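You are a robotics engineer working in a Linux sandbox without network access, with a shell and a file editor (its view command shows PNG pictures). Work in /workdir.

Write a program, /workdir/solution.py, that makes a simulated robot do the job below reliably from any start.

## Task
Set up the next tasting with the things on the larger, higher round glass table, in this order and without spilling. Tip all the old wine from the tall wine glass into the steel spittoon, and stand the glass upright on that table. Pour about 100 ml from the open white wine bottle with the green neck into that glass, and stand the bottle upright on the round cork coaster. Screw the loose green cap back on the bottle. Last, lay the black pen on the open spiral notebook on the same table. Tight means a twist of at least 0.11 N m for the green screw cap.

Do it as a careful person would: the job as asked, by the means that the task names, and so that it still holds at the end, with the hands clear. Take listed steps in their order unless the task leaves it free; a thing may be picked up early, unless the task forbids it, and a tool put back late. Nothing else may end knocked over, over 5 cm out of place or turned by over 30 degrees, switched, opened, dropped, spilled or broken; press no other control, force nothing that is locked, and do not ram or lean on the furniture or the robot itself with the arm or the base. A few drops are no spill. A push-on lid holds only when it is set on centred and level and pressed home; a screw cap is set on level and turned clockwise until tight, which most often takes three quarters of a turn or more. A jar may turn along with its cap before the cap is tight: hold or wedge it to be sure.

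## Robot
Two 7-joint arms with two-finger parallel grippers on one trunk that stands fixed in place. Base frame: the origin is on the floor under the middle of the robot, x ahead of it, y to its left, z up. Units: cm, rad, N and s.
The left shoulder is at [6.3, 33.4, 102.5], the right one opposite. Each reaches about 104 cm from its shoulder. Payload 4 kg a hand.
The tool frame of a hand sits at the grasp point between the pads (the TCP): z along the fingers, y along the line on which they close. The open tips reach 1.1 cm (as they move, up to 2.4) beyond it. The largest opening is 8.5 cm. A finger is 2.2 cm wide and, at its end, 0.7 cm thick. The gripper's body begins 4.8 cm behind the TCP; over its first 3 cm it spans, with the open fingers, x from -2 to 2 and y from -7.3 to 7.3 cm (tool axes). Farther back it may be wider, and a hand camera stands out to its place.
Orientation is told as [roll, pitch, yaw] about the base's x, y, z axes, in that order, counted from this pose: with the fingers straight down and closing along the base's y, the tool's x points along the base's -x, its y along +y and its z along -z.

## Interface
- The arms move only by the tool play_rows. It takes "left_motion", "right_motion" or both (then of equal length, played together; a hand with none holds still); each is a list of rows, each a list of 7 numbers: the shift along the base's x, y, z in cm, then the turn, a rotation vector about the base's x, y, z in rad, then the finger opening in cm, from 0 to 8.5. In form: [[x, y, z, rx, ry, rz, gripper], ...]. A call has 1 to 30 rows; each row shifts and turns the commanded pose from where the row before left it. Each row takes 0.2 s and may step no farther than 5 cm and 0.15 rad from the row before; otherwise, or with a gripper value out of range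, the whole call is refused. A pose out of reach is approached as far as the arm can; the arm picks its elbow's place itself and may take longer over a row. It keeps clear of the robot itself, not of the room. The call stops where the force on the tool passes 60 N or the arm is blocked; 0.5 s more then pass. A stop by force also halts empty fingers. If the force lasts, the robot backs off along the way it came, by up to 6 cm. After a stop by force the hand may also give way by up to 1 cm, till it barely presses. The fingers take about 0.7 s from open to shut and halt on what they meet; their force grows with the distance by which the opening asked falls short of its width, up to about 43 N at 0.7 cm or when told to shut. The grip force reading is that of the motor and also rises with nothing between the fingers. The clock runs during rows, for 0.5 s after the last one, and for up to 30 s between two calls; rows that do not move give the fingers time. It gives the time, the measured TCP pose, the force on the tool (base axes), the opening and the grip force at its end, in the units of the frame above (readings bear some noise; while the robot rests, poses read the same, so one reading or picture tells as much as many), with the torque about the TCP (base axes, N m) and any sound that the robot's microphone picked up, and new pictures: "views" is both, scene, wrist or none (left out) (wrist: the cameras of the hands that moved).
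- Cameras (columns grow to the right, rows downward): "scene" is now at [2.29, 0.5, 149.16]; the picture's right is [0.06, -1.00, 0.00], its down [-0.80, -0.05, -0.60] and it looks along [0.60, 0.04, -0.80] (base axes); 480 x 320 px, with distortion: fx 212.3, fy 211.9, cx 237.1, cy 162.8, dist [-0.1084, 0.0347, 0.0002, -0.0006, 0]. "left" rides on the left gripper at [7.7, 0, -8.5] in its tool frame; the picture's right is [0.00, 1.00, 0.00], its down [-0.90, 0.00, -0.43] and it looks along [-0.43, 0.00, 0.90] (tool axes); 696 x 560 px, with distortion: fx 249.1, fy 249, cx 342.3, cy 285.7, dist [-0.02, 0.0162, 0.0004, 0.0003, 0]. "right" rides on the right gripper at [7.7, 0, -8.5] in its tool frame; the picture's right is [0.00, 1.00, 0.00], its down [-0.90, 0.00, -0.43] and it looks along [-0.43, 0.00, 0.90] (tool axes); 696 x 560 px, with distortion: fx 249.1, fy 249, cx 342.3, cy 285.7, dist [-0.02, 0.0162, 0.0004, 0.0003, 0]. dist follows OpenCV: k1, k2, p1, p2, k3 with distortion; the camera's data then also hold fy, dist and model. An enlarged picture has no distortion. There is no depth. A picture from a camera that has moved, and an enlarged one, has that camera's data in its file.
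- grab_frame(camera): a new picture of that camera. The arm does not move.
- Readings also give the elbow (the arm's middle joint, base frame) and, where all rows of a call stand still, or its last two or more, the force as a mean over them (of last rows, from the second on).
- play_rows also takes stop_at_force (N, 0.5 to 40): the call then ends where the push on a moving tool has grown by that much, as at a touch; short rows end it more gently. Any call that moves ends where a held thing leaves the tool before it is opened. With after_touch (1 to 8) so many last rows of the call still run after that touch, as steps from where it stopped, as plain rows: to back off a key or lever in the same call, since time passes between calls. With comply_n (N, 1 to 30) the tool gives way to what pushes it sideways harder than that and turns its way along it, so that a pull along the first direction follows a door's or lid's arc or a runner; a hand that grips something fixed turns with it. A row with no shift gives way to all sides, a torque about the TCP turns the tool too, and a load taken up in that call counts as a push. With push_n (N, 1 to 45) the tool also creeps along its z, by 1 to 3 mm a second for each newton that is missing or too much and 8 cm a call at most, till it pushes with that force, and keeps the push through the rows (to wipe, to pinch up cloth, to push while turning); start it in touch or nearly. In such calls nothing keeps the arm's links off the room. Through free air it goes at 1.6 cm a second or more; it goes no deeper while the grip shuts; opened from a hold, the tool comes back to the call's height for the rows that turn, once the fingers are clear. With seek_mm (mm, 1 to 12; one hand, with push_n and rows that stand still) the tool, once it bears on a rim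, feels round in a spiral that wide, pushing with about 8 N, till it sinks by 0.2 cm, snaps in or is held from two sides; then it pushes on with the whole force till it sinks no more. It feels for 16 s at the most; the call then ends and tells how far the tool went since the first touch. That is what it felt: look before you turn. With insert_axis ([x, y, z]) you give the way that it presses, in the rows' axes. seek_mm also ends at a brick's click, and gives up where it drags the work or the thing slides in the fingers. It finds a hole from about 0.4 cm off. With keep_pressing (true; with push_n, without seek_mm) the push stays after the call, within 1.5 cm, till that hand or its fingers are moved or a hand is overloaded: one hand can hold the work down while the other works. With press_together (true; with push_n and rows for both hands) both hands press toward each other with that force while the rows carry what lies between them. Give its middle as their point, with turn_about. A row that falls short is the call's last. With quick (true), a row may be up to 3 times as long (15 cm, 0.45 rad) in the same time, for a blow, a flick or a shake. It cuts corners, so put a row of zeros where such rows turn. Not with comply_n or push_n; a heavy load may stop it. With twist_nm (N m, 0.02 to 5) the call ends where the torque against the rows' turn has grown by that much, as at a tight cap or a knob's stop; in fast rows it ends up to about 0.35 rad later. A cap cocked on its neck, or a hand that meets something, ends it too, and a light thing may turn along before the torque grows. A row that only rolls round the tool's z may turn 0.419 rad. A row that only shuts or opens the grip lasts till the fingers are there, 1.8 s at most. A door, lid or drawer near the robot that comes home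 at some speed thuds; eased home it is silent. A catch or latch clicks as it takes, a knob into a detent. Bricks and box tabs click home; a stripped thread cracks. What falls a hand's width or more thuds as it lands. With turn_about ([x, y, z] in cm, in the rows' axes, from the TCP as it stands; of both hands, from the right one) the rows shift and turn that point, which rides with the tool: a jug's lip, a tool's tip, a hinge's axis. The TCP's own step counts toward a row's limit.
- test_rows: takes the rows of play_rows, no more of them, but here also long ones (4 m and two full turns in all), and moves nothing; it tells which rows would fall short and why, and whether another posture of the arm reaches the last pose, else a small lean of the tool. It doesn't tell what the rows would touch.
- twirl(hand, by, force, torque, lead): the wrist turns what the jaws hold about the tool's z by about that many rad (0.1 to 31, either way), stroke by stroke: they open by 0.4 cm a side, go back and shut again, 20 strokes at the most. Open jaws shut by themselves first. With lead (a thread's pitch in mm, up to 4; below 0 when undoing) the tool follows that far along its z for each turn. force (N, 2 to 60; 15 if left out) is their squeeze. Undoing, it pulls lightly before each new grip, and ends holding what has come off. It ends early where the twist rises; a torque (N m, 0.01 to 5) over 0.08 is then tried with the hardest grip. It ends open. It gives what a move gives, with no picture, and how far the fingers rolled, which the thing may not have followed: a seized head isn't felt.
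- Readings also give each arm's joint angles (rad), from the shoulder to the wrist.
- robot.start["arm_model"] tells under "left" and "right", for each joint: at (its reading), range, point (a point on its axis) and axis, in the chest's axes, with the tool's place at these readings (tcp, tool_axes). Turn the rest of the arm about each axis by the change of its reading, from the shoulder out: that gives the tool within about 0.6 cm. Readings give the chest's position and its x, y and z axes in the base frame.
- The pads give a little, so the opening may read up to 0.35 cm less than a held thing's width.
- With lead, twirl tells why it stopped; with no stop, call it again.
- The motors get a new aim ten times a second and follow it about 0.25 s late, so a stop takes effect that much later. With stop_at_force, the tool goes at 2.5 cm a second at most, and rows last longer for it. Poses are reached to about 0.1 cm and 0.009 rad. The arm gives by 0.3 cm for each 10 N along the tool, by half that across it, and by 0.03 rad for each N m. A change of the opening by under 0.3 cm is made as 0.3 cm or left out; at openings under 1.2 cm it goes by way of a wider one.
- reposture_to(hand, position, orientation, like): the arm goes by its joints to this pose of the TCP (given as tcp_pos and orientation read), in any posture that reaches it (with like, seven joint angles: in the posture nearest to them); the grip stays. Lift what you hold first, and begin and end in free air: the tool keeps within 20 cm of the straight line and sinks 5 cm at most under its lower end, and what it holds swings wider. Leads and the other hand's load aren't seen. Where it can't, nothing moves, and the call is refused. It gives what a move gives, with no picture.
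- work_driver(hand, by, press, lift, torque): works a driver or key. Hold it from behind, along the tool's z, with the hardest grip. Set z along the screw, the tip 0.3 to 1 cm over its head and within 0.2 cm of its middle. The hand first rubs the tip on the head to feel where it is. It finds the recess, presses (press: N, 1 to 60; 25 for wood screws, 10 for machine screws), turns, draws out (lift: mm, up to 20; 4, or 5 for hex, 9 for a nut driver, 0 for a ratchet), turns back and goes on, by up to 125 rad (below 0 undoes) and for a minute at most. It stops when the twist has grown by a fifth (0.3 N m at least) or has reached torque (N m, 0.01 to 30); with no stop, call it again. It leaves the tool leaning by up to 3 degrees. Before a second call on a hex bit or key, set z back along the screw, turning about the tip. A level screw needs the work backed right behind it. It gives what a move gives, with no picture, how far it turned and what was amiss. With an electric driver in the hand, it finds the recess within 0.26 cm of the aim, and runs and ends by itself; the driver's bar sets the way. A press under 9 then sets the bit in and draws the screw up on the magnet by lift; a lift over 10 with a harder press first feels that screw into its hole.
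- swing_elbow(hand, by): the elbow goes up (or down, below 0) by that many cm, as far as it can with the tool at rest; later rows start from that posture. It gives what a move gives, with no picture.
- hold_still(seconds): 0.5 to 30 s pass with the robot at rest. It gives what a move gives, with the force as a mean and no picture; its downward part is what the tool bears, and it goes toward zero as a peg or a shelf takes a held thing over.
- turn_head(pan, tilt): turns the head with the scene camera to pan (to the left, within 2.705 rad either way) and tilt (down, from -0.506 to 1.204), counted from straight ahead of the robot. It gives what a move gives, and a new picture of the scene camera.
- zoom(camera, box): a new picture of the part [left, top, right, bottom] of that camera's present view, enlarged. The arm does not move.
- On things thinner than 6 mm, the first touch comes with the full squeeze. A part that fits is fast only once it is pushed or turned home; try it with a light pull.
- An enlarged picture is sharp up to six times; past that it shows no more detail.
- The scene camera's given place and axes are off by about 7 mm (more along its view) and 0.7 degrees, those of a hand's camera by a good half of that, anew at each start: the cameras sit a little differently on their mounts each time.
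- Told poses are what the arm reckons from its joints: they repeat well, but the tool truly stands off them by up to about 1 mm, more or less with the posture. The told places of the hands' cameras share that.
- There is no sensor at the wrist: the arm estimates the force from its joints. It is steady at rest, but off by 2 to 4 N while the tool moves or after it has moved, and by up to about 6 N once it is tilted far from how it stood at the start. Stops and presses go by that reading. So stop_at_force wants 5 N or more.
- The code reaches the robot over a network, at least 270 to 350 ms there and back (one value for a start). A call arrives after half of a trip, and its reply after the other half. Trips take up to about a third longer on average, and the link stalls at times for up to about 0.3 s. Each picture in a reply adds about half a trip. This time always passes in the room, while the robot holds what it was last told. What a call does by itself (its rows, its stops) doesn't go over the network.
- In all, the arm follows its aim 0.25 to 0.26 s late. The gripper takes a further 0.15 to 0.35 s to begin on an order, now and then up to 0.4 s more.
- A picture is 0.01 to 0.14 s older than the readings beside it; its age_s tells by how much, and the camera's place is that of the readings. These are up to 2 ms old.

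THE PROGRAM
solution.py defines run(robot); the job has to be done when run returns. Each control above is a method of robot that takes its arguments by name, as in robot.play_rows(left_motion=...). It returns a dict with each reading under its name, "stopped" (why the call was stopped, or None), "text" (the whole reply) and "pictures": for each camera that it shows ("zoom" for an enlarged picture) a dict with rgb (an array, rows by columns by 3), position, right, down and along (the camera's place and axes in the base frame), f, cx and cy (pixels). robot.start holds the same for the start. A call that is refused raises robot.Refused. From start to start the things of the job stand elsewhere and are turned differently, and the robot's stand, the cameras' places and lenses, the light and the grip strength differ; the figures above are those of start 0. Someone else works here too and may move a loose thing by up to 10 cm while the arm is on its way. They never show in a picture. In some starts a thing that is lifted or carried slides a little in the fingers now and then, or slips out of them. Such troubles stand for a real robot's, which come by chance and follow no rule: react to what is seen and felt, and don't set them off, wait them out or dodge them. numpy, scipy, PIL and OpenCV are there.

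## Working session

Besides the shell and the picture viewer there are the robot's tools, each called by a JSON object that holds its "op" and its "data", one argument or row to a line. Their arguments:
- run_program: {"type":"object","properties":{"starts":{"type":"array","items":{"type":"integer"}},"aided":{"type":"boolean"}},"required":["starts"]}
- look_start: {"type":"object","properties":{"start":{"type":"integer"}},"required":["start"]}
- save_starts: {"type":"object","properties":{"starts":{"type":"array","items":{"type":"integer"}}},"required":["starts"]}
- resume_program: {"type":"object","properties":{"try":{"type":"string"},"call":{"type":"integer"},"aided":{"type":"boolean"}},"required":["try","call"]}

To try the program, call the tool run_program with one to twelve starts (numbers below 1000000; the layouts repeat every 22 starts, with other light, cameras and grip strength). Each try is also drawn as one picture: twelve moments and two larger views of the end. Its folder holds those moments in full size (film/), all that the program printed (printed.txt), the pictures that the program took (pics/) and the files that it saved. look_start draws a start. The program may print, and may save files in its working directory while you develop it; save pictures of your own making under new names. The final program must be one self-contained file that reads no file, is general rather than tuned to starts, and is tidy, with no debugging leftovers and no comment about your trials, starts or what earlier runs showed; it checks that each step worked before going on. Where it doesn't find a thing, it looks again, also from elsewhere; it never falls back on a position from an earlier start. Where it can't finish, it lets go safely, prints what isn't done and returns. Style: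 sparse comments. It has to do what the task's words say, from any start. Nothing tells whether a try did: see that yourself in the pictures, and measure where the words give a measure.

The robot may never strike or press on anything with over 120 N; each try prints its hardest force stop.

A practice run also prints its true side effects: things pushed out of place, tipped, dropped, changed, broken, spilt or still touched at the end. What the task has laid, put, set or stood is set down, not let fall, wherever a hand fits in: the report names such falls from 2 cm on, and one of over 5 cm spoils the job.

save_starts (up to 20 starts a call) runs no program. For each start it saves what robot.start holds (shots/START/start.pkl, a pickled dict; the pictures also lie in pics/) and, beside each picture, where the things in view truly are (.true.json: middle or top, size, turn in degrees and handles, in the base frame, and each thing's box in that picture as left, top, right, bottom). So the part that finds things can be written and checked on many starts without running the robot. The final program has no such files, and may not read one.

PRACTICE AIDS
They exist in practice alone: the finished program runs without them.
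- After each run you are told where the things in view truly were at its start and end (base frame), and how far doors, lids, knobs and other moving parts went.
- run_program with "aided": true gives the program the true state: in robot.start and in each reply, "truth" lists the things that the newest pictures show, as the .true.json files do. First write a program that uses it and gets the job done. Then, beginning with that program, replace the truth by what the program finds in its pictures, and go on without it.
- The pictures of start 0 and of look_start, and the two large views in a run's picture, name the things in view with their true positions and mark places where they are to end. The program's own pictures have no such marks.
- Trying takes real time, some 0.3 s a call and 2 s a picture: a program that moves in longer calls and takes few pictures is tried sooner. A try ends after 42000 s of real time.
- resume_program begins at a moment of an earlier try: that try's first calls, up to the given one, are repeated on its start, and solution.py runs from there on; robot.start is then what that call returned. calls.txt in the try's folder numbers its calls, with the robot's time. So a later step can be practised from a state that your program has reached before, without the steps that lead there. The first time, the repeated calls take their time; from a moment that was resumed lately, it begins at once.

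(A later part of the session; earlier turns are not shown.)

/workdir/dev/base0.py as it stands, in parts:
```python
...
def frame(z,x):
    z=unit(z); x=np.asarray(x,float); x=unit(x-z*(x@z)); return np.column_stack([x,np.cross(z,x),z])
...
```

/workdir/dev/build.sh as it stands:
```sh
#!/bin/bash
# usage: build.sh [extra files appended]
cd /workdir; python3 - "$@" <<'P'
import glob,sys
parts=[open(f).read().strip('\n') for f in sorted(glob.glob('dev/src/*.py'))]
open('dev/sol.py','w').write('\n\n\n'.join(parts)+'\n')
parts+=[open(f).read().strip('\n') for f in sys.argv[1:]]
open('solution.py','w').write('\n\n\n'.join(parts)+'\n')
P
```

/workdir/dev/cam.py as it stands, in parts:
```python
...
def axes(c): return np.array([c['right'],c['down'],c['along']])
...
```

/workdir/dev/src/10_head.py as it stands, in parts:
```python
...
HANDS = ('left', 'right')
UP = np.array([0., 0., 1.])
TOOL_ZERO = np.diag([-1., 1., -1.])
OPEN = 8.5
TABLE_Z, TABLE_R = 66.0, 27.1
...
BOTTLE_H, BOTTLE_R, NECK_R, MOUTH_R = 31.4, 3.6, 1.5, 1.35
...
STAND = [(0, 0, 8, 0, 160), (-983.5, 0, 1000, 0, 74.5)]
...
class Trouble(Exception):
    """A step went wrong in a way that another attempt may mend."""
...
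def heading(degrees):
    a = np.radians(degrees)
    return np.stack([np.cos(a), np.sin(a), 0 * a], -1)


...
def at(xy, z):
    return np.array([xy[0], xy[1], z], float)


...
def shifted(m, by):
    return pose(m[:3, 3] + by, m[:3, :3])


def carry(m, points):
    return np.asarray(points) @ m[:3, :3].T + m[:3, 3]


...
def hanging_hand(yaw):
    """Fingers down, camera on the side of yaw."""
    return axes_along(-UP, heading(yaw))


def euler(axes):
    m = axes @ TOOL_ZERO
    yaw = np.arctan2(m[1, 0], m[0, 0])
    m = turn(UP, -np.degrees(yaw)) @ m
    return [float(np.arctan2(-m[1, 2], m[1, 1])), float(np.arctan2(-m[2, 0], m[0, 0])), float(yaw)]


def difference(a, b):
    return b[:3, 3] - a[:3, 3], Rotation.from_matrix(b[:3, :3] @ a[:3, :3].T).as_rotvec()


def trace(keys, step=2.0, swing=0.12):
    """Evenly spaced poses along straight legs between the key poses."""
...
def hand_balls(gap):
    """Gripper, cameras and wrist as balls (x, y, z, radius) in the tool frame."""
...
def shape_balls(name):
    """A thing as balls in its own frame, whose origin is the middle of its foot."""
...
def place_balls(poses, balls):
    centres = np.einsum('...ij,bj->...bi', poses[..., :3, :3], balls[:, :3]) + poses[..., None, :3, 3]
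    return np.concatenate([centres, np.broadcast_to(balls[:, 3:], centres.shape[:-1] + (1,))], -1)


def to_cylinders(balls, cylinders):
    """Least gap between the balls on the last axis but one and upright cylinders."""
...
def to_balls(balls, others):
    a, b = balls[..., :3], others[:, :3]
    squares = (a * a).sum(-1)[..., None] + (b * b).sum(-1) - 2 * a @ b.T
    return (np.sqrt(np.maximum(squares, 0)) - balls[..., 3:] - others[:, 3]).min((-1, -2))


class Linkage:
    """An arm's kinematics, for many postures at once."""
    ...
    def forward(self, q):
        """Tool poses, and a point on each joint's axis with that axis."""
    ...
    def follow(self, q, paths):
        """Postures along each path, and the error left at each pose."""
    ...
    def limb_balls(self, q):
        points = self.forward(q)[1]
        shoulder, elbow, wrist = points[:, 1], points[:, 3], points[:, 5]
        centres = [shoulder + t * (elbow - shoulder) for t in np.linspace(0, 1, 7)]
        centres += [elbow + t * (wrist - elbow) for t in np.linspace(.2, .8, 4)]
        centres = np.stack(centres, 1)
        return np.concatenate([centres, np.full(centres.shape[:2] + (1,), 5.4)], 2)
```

View /workdir/dev/v/a.png

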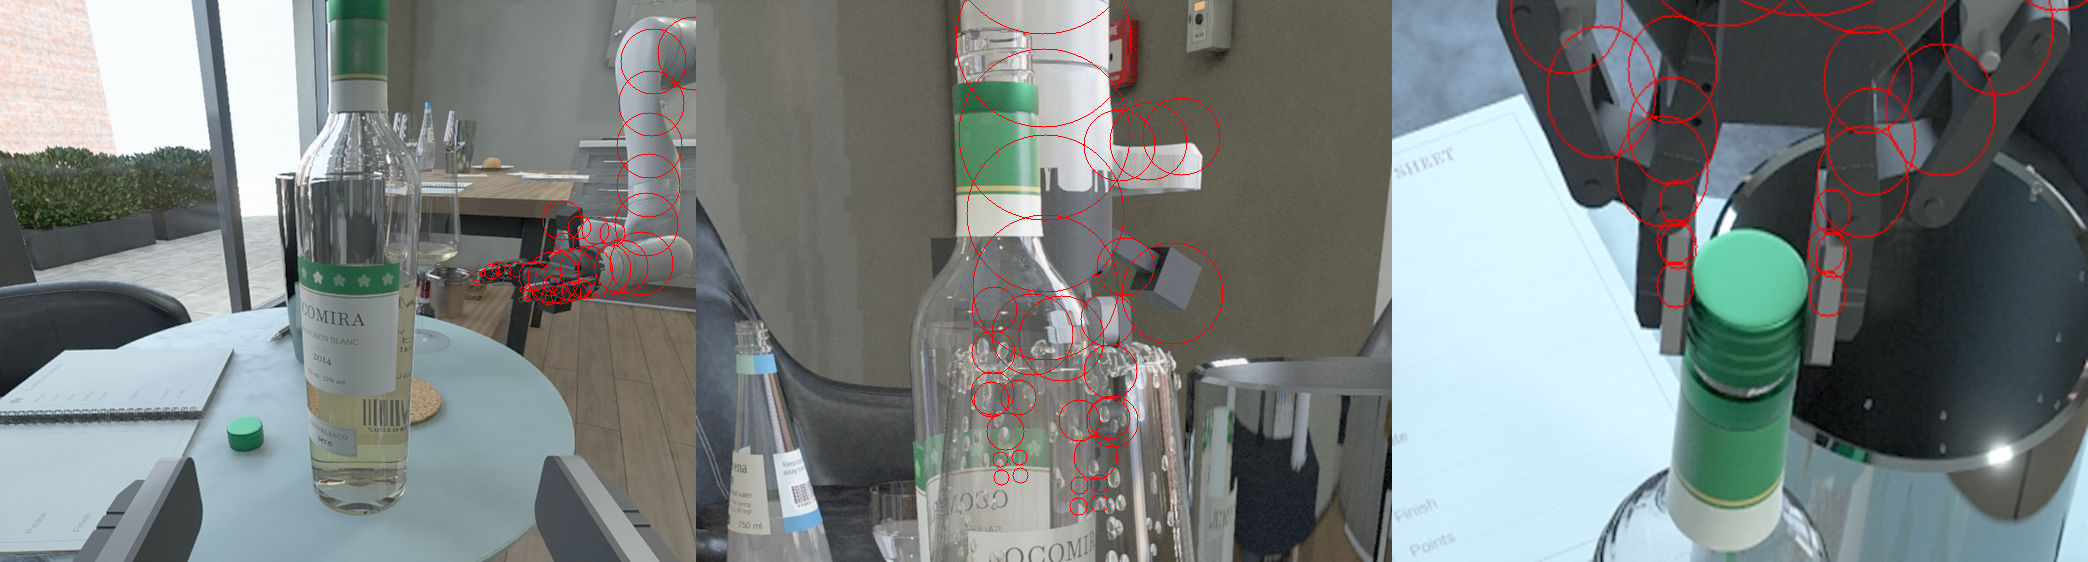

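```bash
cd /workdir; sed -i 's/pivot = np.array(\[y + 2.5, tip - 5.1\])/pivot = np.array([y + 2.7, tip - 5.1])/; s/(6.3, 0, -17, 2.1)/(6.3, 0, -16.3, 2.1)/; s/(6.3, s \* 2.9, -17, 2)/(6.3, s * 2.9, -16.3, 2)/; s/(0, -1078, 1000, 0, 95)/(0, -1075, 1000, 0, 95)/' dev/src/10_head.py
cat > dev/src/20_arm.py <<'E'
# ---------------------------------------------------------------- arms

# Postures high above the table's side, alike for both arms, and one on the way between them.
HANGING = np.array([0, .3, 0, 1.35, 0, 1.49, 0])
LEVEL = np.array([-.8, .55, 0, 2.3, 1.7, -1.55, 0])
BETWEEN = np.array([-.4, .2, 0, 1.75, .85, -.05, 0])

# A stretch of motion: key poses, finger gap, balls of what is held (tool frame), and things that it may touch.
Leg = namedtuple('Leg', 'keys gap load skip', defaults=(None, ()))
Option = namedtuple('Option', 'legs cost tag', defaults=(0., None))


class Link:
    """The robot, with its latest readings."""

    def __init__(self, robot):
        self.robot, self.readings = robot, robot.start

    def __call__(self, control, **arguments):
        try:
            reply = getattr(self.robot, control)(**arguments)
        except self.robot.Refused as refusal:
            raise Trouble(f'{control} was refused: {refusal}') from refusal
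        if 'left_tcp_pos' in reply:
            self.readings = reply
        return reply


class Arm:
    def __init__(self, link, name):
        start = link.robot.start
        self.link, self.name = link, name
        self.side = 1 if name == 'left' else -1
        self.linkage = Linkage(start['arm_model'][name], pose(start['chest position'], np.transpose(start['chest axes'])))
        self.aim, self.gap = self.pose, OPEN
        self.held, self.grip = None, None

    def reading(self, key):
        return np.array(self.link.readings[f'{self.name}_{key}'])

    @property
    def pose(self):
        return pose(self.reading('tcp_pos'), Rotation.from_euler('xyz', self.reading('orientation')).as_matrix() @ TOOL_ZERO)

    @property
    def joints(self):
        return self.reading('joint angles')

    @property
    def opening(self):
        return float(self.reading('finger_gap'))

    @property
    def load(self):
        return place_balls(self.grip, shape_balls(self.held)) if self.held else None

    def balls(self):
        parts = [place_balls(self.pose, hand_balls(min(self.opening, OPEN))), self.linkage.limb_balls(self.joints[None])[0]]
        return np.vstack(parts + ([place_balls(self.pose, self.load)] if self.held else []))

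    def rows(self, poses):
        return [[float(v) for v in np.concatenate(difference(a, b))] + [float(self.gap)]
                for a, b in zip([self.aim, *poses], poses)]

    def play(self, poses, **options):
        """One row for each pose. Returns whether a force or twist stop that was asked for ended it."""
        for i in range(0, len(poses), 30):
            part = poses[i:i + 30]
            stopped = self.link('play_rows', **{f'{self.name}_motion': self.rows(part)}, **options)['stopped']
            shift, spin = (np.linalg.norm(d) for d in difference(self.pose, part[-1]))
            astray = shift > .7 or spin > .05
            self.aim = self.pose if stopped or astray or 'push_n' in options else part[-1]
            if stopped and 'as was asked' in stopped:
                return True
            if stopped or astray and 'push_n' not in options:
                raise Trouble(f'the {self.name} arm did not get there: {stopped or "out of reach"}')
        return False

    def move(self, *keys, step=3.5, swing=.12):
        """Straight legs through the key poses, each eased in and out."""
        poses = []
        for a, b in zip([self.aim, *keys], keys):
            shift, spin = difference(a, b)
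            length = max(np.linalg.norm(shift) / step, np.linalg.norm(spin) / swing)
            if length < 1e-3:
                continue
            n = int(np.ceil(length)) + (2 if length > 1 else 0)
            speed = np.minimum(1, np.minimum(np.arange(1, n + 1), np.arange(n, 0, -1)) / 3)
            leg = [pose(a[:3, 3] + t * shift, Rotation.from_rotvec(t * spin).as_matrix() @ a[:3, :3])
                   for t in np.cumsum(speed) / speed.sum()]
            if len(poses) + len(leg) > 30:
                self.play(poses)
                poses = []
            poses += leg
        self.play(poses)

    def feel(self, by, force=7., step=.15):
        """Creeps along until it touches something; returns whether it did."""
        return self.play(trace([self.aim, shifted(self.aim, by)], step)[1:], stop_at_force=force)

    def fingers(self, gap):
        self.gap = gap
        self.link('play_rows', **{f'{self.name}_motion': self.rows([self.aim])})
        return self.opening

    def wait(self, seconds):
        self.link('hold_still', seconds=seconds)

    def can_play(self, keys):
        keys = keys if len(keys) <= 30 else [keys[int(i)] for i in np.linspace(0, len(keys) - 1, 30)]
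        try:
            return 'every row is in reach' in self.link('test_rows', **{f'{self.name}_motion': self.rows(keys)})['text']
        except Trouble:
            return True

    def posture_pose(self, q):
        return self.linkage.forward(q[None])[0][0]

    def posture_for(self, goal, seed):
        postures, errors = self.linkage.follow(seed, [trace([self.posture_pose(seed), goal, goal])])
        return postures[0, -1] if errors[0, -1] < .004 else None

    def take_posture(self, q):
        goal = self.posture_pose(q)
        reply = self.link('reposture_to', hand=self.name, position=goal[:3, 3].tolist(), orientation=euler(goal[:3, :3]),
                          like=q.tolist())
        self.aim = self.pose
        if reply['stopped']:
            raise Trouble(f'the {self.name} arm was stopped: {reply["stopped"]}')


class Planner:
    """Picks motions that keep clear of everything and that the joints can follow."""

    def __init__(self, arms, scene):
        self.arms, self.scene = arms, scene
        self.random = np.random.default_rng(0)

    def other(self, arm):
        return self.arms['right' if arm.name == 'left' else 'left']

    def gauge(self, arm, gap, load=None, skip=()):
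        """A function that gives the clearance of the hand and its load at many poses."""
        hand, other = hand_balls(gap), self.other(arm).balls()
        tall = np.vstack([self.scene.cylinders(skip), self.scene.room(), (6, 33, 6, 0, 108), (6, -33, 6, 0, 108)])
        flat = self.scene.flat_cylinders(skip)
        balls = hand if load is None else np.vstack([hand, load])
        low = len(hand) if 'table' in skip else len(balls)

        def clearance(poses):
            placed = place_balls(poses, balls)
            gaps = np.minimum(to_cylinders(placed, tall), to_cylinders(placed[:, :low], flat) + .5)
            near = other[to_balls(other[:, None], place_balls(poses[::3], np.array([[0, 0, -12, 26.]]))[:, 0]) < 6]
            return np.minimum(gaps, to_balls(placed, near) - 2) if len(near) else gaps
        return clearance

    @staticmethod
    def crowding(gaps):
        return float((np.maximum(0, 3 - gaps) ** 2).sum() + 6 * max(0, 2 - gaps.min()) ** 2)

    def strain(self, arm, paths, lead_in=None):
        """What each path costs the joints; infinite where they cannot follow it or a limb hits something."""
        postures, errors = arm.linkage.follow(arm.joints, paths)
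        solid = np.vstack([self.scene.cylinders(), self.scene.room(), self.scene.flat_cylinders()[:1]])
        other, costs = self.other(arm).balls(), []
        for i, path in enumerate(paths):
            part = slice(lead_in[i] if lead_in else 0, len(path))
            q = postures[i, part]
            limbs = arm.linkage.limb_balls(q[::2])
            gap = min(to_cylinders(limbs, solid).min(), to_balls(limbs, other).min() - 2)
            margin = np.minimum(q - arm.linkage.low, arm.linkage.high - q)
            margin[:, 3] = np.minimum(margin[:, 3] + .1, q[:, 3] - .25)
            margin = np.minimum(margin.min(1), np.abs(q[:, 5]))
            bad = errors[i, part].max() > .004 or gap < .5
            costs.append(np.inf if bad else 400 * max(0, .25 - margin.min()) ** 2 + 2 * max(0, 4 - gap) ** 2)
        return np.array(costs)

    def rank(self, arm, options, least=.3, enough=6):
        """The options that can be done, best first."""
        gauges, rated = {}, []
        for option in options:
            cost, paths = option.cost, []
            for leg in option.legs:
                key = (leg.gap, id(leg.load), leg.skip)
                if key not in gauges:
                    gauges[key] = self.gauge(arm, *leg[1:])
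                paths.append(trace(leg.keys, 1.5))
                gaps = gauges[key](paths[-1])
                cost += self.crowding(gaps) if gaps.min() >= least else np.inf
                if cost == np.inf:
                    break
            else:
                rated.append((cost, option, np.concatenate(paths)))
        rated.sort(key=lambda r: r[0])
        ranked = []
        for i in range(0, len(rated), 40):
            batch = rated[i:i + 40]
            if len(ranked) >= enough and batch[0][0] > ranked[enough - 1].cost:
                break
            leads = [trace([arm.aim, path[0]], 3, .2) for _, _, path in batch]
            strains = self.strain(arm, [np.concatenate([lead, r[2]]) for lead, r in zip(leads, batch)], [len(a) for a in leads])
            ranked += [r[1]._replace(cost=r[0] + s) for r, s in zip(batch, strains) if s < np.inf]
            ranked.sort(key=lambda o: o.cost)
        return ranked[:enough]

    def detour(self, start, goal):
        """Random key poses from start to goal."""
        rnd = self.random
        a, b = start[:3, 3], goal[:3, 3]
        cruise = max(a[2], b[2]) + rnd.choice([0, rnd.uniform(0, 8), rnd.uniform(0, 40)])
        spread = rnd.choice([0, 3, 8])
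        first, last = (at(p[:2] + rnd.normal(0, spread, 2), cruise if rnd.random() < .7 else rnd.uniform(p[2], cruise))
                       for p in (a, b))
        middle = at((first + last)[:2] / 2 + rnd.normal(0, rnd.choice([0, 6, 14]), 2), max(first[2], last[2]))
        aside = a + rnd.choice([0, 3, 6]) * heading(rnd.uniform(0, 360)) + rnd.uniform(0, 1.5) * UP
        return np.array([aside, first, middle, last]), np.array([0, 0, rnd.choice([0, .5, .5, 1]), 1])

    def routes(self, arm, goal, skip=()):
        """Ways to the goal that keep clear of everything, best first."""
        start = arm.aim
        clearance = self.gauge(arm, min(arm.opening, OPEN), arm.load, skip)
        least = min(.6, clearance(np.array([start, goal])).min() - .15)
        spin = difference(start, goal)[1]

        def rate(points, shares):
            keys = [start] + [pose(p, Rotation.from_rotvec(s * spin).as_matrix() @ start[:3, :3])
                              for p, s in zip(points, shares)] + [goal]
            path = trace(keys)
            gaps = clearance(path)
            return self.crowding(gaps) + len(path) / 2 + 1e4 * (gaps.min() < least), points, shares, keys[1:], gaps.min()

        found = [rate([], [])]
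        if found[0][4] > 3:
            yield [found[0][3]]
        found += [rate(*self.detour(start, goal)) for _ in range(120)]
        for spread in (4, 2, 1):
            found.sort(key=lambda f: f[0])
            found += [rate(f[1] + self.random.normal(0, spread, (4, 3)) * (self.random.random((4, 1)) < .5), f[2])
                      for f in found[:6] if len(f[1]) for _ in range(7)]
        found = sorted((f for f in found if f[0] < 1e4), key=lambda f: f[0])
        for i in range(0, len(found), 30):
            yield [f[3] for f in found[i:i + 30]]

    def go(self, arm, goal, then=(), skip=(), **speed):
        """Moves to the goal so that the key poses in `then` can follow. Returns False, unmoved, if it finds no way."""
        for ways in self.routes(arm, goal, skip):
            strains = self.strain(arm, [trace([arm.aim, *keys, *then]) for keys in ways])
            for i in np.argsort(strains + .3 * np.arange(len(ways)))[:2]:
                if strains[i] < np.inf and arm.can_play([*ways[i], *then]):
                    arm.move(*ways[i], **speed)
                    return True
        return False

    def begin(self, arm, options, what, least=.3, **speed):
        """Moves to the beginning of the best option, and returns that option."""
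        for option in self.rank(arm, options, least):
            keys = [key for leg in option.legs for key in leg.keys]
            if self.go(arm, keys[0], keys[1:], **speed):
                return option
        raise Trouble(f'no clear way to {what}')

    def park(self, arm, posture):
        """Takes the empty hand to the HANGING or the LEVEL posture."""
        own = LEVEL if arm.aim[2, 2] > -.35 else HANGING
        if own is not posture or np.abs(arm.joints - posture).max() > .1:
            rest = arm.posture_pose(own)
            if not self.swings_free(arm, own):
                stops = [rest, pose(rest[:3, 3], arm.aim[:3, :3]), pose(at(arm.aim[:2, 3], rest[2, 3]), arm.aim[:3, :3])]
                if not any(self.go(arm, stop) and self.swings_free(arm, own) for stop in stops):
                    raise Trouble(f'no clear way back for the {arm.name} hand')
            for q in [own] if own is posture else [own, BETWEEN, posture]:
                self.swing(arm, q)

    def swings_free(self, arm, posture):
        q = np.linspace(arm.joints, posture, 20)
        poses = arm.linkage.forward(q)[0]
        return poses[:, 2, 3].min() > TABLE_Z + BOTTLE_H + 3 and self.gauge(arm, min(arm.opening, OPEN))(poses).min() > 3

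    @staticmethod
    def swing(arm, posture):
        """Goes by the joints, in short steps so that the tool stays near the checked way."""
        span = np.abs(posture - arm.joints)
        if span.max() > .05:
            for q in np.linspace(arm.joints, posture, int(np.ceil(max(span[:6].max(), span[6] / 3) / .9)) + 1)[1:]:
                arm.take_posture(q)
E
cat > dev/src/30_view.py <<'E'
# ---------------------------------------------------------------- pictures

class View:
    """A picture with its camera. `mount` is that camera's error: a shift and a turn in its own axes."""

    def __init__(self, picture, camera, mount, blockers):
        self.camera, self.mount, self.blockers = camera, mount, blockers
        self.rgb = picture['rgb'].astype(np.float32)
        self.told_position = np.array(picture['position'], float)
        self.told_axes = Rotation.from_matrix([picture['right'], picture['down'], picture['along']]).as_matrix()
        self.focal = np.array([picture['f'], picture.get('fy', picture['f'])])
        self.centre = np.array([picture['cx'], picture['cy']])
        self.dist = np.array(picture.get('dist', np.zeros(5)))
        self.table_colour = None
        self.blurred = {}

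    @property
    def position(self):
        return self.told_position + self.mount[:3] @ self.told_axes

    def project(self, points, mount=None):
        mount = self.mount if mount is None else mount
        local = ((points - self.told_position) @ self.told_axes.T - mount[:3]) @ Rotation.from_rotvec(mount[3:]).as_matrix()
        xy = np.clip(local[..., :2] / np.maximum(local[..., 2:], 1e-3), -3, 3)
        if self.dist.any():
            x, y = xy[..., 0], xy[..., 1]
            (k1, k2, p1, p2, _), r = self.dist, x * x + y * y
            xy = xy * (1 + k1 * r + k2 * r * r)[..., None]
            xy += np.stack([2 * p1 * x * y + p2 * (r + 2 * x * x), p1 * (r + 2 * y * y) + 2 * p2 * x * y], -1)
        return xy * self.focal + self.centre

    def pixel_size(self, point):
        return float(np.linalg.norm(point - self.position) / self.focal[0])

    def sample(self, points, blur=0.):
        """The colours at a two-dimensional array of points, blurred over so many cm, and which are in the picture."""
        sigma = round(max(.6, blur / self.pixel_size(points.reshape(-1, 3).mean(0))), 1)
        if sigma not in self.blurred:
            self.blurred[sigma] = cv2.GaussianBlur(self.rgb, (0, 0), sigma)
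        uv = self.project(points).astype(np.float32)
        inside = ((uv > 1) & (uv < np.array(self.rgb.shape[1::-1]) - 2)).all(-1)
        return cv2.remap(self.blurred[sigma], uv, None, cv2.INTER_LINEAR, borderMode=cv2.BORDER_REPLICATE), inside

    def tint(self, colours):
        """Log colours relative to the table top's."""
        return np.log(colours + 12) - np.log(self.table_colour + 12)

    def hidden(self, points, cylinders=()):
        """Which points an arm or one of the cylinders hides."""
        eye = self.position
        rays = (points.reshape(-1, 3) - eye).astype(np.float32)
        length = np.linalg.norm(rays, axis=1)
        hidden = np.zeros(len(rays), bool)
        offsets, size = self.blockers[:, :3] - eye, self.blockers[:, 3] + .25
        distance = np.linalg.norm(offsets, axis=1)
        for offset, d, r in zip(offsets.astype(np.float32), distance, size):
            if d > r + .5:
                hidden |= (rays @ offset > length * np.sqrt(d * d - r * r)) & (length > d - r)
        rise = np.where(np.abs(rays[:, 2]) < 1e-4, 1e-4, rays[:, 2])
        flat = (rays[:, :2] ** 2).sum(1) + 1e-6
        for x, y, r, bottom, top in cylinders:
            offset = (np.array([x, y]) - eye[:2]).astype(np.float32)
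            ends = (bottom - eye[2]) / rise, (top - eye[2]) / rise
            enter, leave = np.maximum(np.minimum(*ends), 0), np.minimum(np.maximum(*ends), 1)
            t = np.clip(rays[:, :2] @ offset / flat, enter, leave)
            hidden |= (enter < leave) & (((rays[:, :2] * t[:, None] - offset) ** 2).sum(1) < (r + .3) ** 2)
        return hidden.reshape(points.shape[:-1])


class Cameras:
    def __init__(self, link, arms):
        self.link, self.arms = link, arms
        self.mounts = {name: np.zeros(6) for name in ('scene', *HANDS)}
        self.wide = {name: self.view(link.robot.start['pictures'][name], name) for name in self.mounts}
        self.start_poses = {name: arm.pose for name, arm in arms.items()}

    def view(self, picture, camera):
        return View(picture, camera, self.mounts[camera], np.vstack([arm.balls() for arm in self.arms.values()]))

    def on_tool(self, camera):
        """The pose of a hand's camera in its tool frame."""
        view = self.wide[camera]
        return np.linalg.inv(self.start_poses[camera]) @ pose(view.told_position, view.told_axes.T)

    def look(self, camera, points):
        """A picture enlarged on the points, or None if they are outside the camera's field."""
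        wide = self.wide[camera]
        if camera != 'scene':
            points = carry(self.start_poses[camera] @ np.linalg.inv(self.arms[camera].pose), points)
        size = np.array(wide.rgb.shape[1::-1])
        uv = wide.project(np.asarray(points, float))
        low, high = np.clip(uv.min(0), 0, size), np.clip(uv.max(0), 0, size)
        if (high - low).min() < 3:
            return None
        half = size / 2 * np.clip(((high - low) / size).max(), 1 / 6, 1)
        middle = np.clip((low + high) / 2, half, size - half)
        box = [int(round(v)) for v in (*(middle - half), *(middle + half))]
        if half[0] > .42 * size[0]:
            return self.view(self.link('grab_frame', camera=camera)['pictures'][camera], camera)
        return self.view(self.link('zoom', camera=camera, box=box)['pictures']['zoom'], camera)


def around(xy, radius, bottom, top):
    """Points on a cylinder, to aim a camera at."""
    rim = radius * heading(np.arange(0, 360, 30))
    return np.vstack([at(xy, bottom) + rim, at(xy, top) + rim])
E
cat > dev/c1.py <<'E'
class FakeScene:
    def cylinders(s,skip=()): return np.zeros((0,5))
    def room(s): return np.array(STAND)
    def flat_cylinders(s,skip=()): return np.array([[*s.table,TABLE_R,60,66]])
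def run(robot):
    import pickle
    link=Link(robot); arms={h:Arm(link,h) for h in HANDS}; cams=Cameras(link,arms); sc=FakeScene(); pl=Planner(arms,sc)
    truth={}
    def note():
        for t in link.last.get('truth',[]): truth.setdefault(t['name'],t)
    call=Link.__call__
    def spy(self,c,**k):
        r=call(self,c,**k); self.last=r; note(); return r
    Link.__call__=spy
    link.last=robot.start; note()
    T=sc.table=np.array(truth['high glass table']['top'][:2])
    area=around(T,29,TABLE_Z,TABLE_Z+20)
    views=[cams.look(c,area) for c in ('scene','left','right')]
    for h,a in arms.items():
        q=a.posture_for(pose([T[0]-9,T[1]+21*a.side,111],hanging_hand(50*a.side)),HANGING)
        print(h,q,pl.swings_free(a,q)); pl.swing(a,q); print(link.readings['time_s'],a.joints)
    views+=[cams.look(c,area) for c in HANDS]
    for a in arms.values():
        pl.park(a,LEVEL); print(link.readings['time_s'],a.joints,a.pose[:3,3])
    views+=[cams.look(c,area) for c in ('scene','left','right')]
    out=[dict(camera=v.camera,rgb=v.rgb.astype(np.uint8),position=v.told_position,right=v.told_axes[0],down=v.told_axes[1],along=v.told_axes[2],f=v.focal[0],fy=v.focal[1],cx=v.centre[0],cy=v.centre[1],dist=v.dist,blockers=v.blockers) for v in views]
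    pickle.dump(dict(views=out,truth=truth,start=robot.start),open('survey.pkl','wb'))
E
dev/build.sh dev/c1.py
```

```text
(no output)
```

{"op": "run_program", "data": {
  "starts": [22,23],
  "aided": true
}}

```text
start 22: the program ran to its end; ended at 64 s after 22 calls; force stops 0; side effects: none; picture: runs/011_start22/film.png
truly, at the start (base frame, cm): wine glass middle [57.0, -22.0, 77.4], turned -90.0 degrees; steel spittoon middle [65.0, -14.0, 76.4], turned -90.0 degrees; high glass table top [65.0, -5.0, 66.0], turned -90.0 degrees; white wine bottle middle [52.7, 7.4, 81.7], turned 166.0 degrees; coaster middle [54.8, -5.5, 66.3], turned -167.0 degrees; open spiral notebook middle [82.9, 3.2, 66.6], turned -63.0 degrees
truly, at the end (base frame, cm): wine glass middle [57.0, -22.0, 77.4], turned -90.0 degrees; steel spittoon middle [65.0, -14.0, 76.4], turned -90.0 degrees; high glass table top [65.0, -5.0, 66.0], turned -90.0 degrees; white wine bottle middle [52.7, 7.4, 81.7], turned 166.0 degrees; coaster middle [54.8, -5.5, 66.3], turned -167.0 degrees; black ballpoint pen middle [74.8, -19.7, 66.6], turned 1.0 degrees; open spiral notebook middle [82.9, 3.2, 66.6], turned -63.0 degrees; mineral water bottle middle [59.1, 47.2, 71.6], turned -92.0 degrees
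left [ 0.37867011  0.53555     0.11244701  0.93060564 -0.05763671  1.67811461
 -1.16083696] True
14.0 [ 0.384  0.538  0.124  0.929 -0.065  1.681 -1.155]
right [ 0.21327837  0.46992402  0.14208998  1.039606   -0.06441435  1.63584103
 -0.9630229 ] True
26.5 [ 0.229  0.473  0.173  1.037 -0.077  1.641 -0.948]
44.9 [-0.833  0.553 -0.042  2.299  1.703 -1.531 -0.003] [ 47.13  31.16 106.53]
61.7 [-0.831  0.545 -0.037  2.297  1.707 -1.525 -0.01 ] [ 47.09 -31.25 106.48]

start 23: the program ran to its end; ended at 64 s after 22 calls; force stops 0; side effects: none; picture: runs/011_start23/film.png
truly, at the start (base frame, cm): wine glass middle [51.7, -17.1, 77.4], turned -87.0 degrees; steel spittoon middle [60.1, -8.9, 77.0], turned -90.0 degrees; high glass table top [60.0, 0.0, 66.0], turned -90.0 degrees; white wine bottle middle [41.0, 13.0, 81.7], turned 97.0 degrees; coaster middle [55.5, 1.8, 66.3], turned 159.0 degrees; open spiral notebook middle [79.4, 8.5, 66.7], turned -126.0 degrees
truly, at the end (base frame, cm): wine glass middle [51.7, -17.1, 77.4], turned -87.0 degrees; steel spittoon middle [60.1, -8.9, 77.0], turned -90.0 degrees; high glass table top [60.0, 0.0, 66.0], turned -90.0 degrees; white wine bottle middle [41.0, 13.0, 81.7], turned 97.0 degrees; coaster middle [55.5, 1.8, 66.3], turned 159.0 degrees; black ballpoint pen middle [63.4, -14.1, 66.6], turned 170.0 degrees; open spiral notebook middle [79.4, 8.5, 66.7], turned -126.0 degrees
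left [ 0.31685429  0.36648129  0.09499979  1.19907808 -0.0339889   1.57752997
 -1.1012727 ] True
14.2 [ 0.33   0.365  0.119  1.201 -0.047  1.576 -1.093]
right [ 0.31767759  0.36703149  0.09466709  1.19840326 -0.03400116  1.57773389
 -1.10214812] True
26.9 [ 0.319  0.368  0.096  1.196 -0.035  1.581 -1.105]
45.2 [-8.220e-01  5.480e-01 -2.800e-02  2.300e+00  1.700e+00 -1.534e+00
 -2.000e-03] [ 47.14  31.2  106.56]
62.5 [-8.310e-01  5.520e-01 -3.700e-02  2.300e+00  1.702e+00 -1.532e+00
  2.000e-03] [ 47.12 -31.26 106.52]
```

```bash
cd /workdir; ls dev dev/src runs; wc -l dev/src/*.py
```

```text
dev:
__pycache__
base0.py
build.sh
c1.py
cam.py
e1.py
e2.py
e3.py
e4.py
e5.py
e6.py
kin.py
layouts.py
mont.py
prof.py
sol.py
src
t1.py
v

dev/src:
10_head.py
20_arm.py
30_view.py

runs:
002_start1
004_start0
005_start0
006_start0
007_start0
008_start0
009_start0
010_start0
011_start22
011_start23
  254 dev/src/10_head.py
  285 dev/src/20_arm.py
  106 dev/src/30_view.py
  645 total
```

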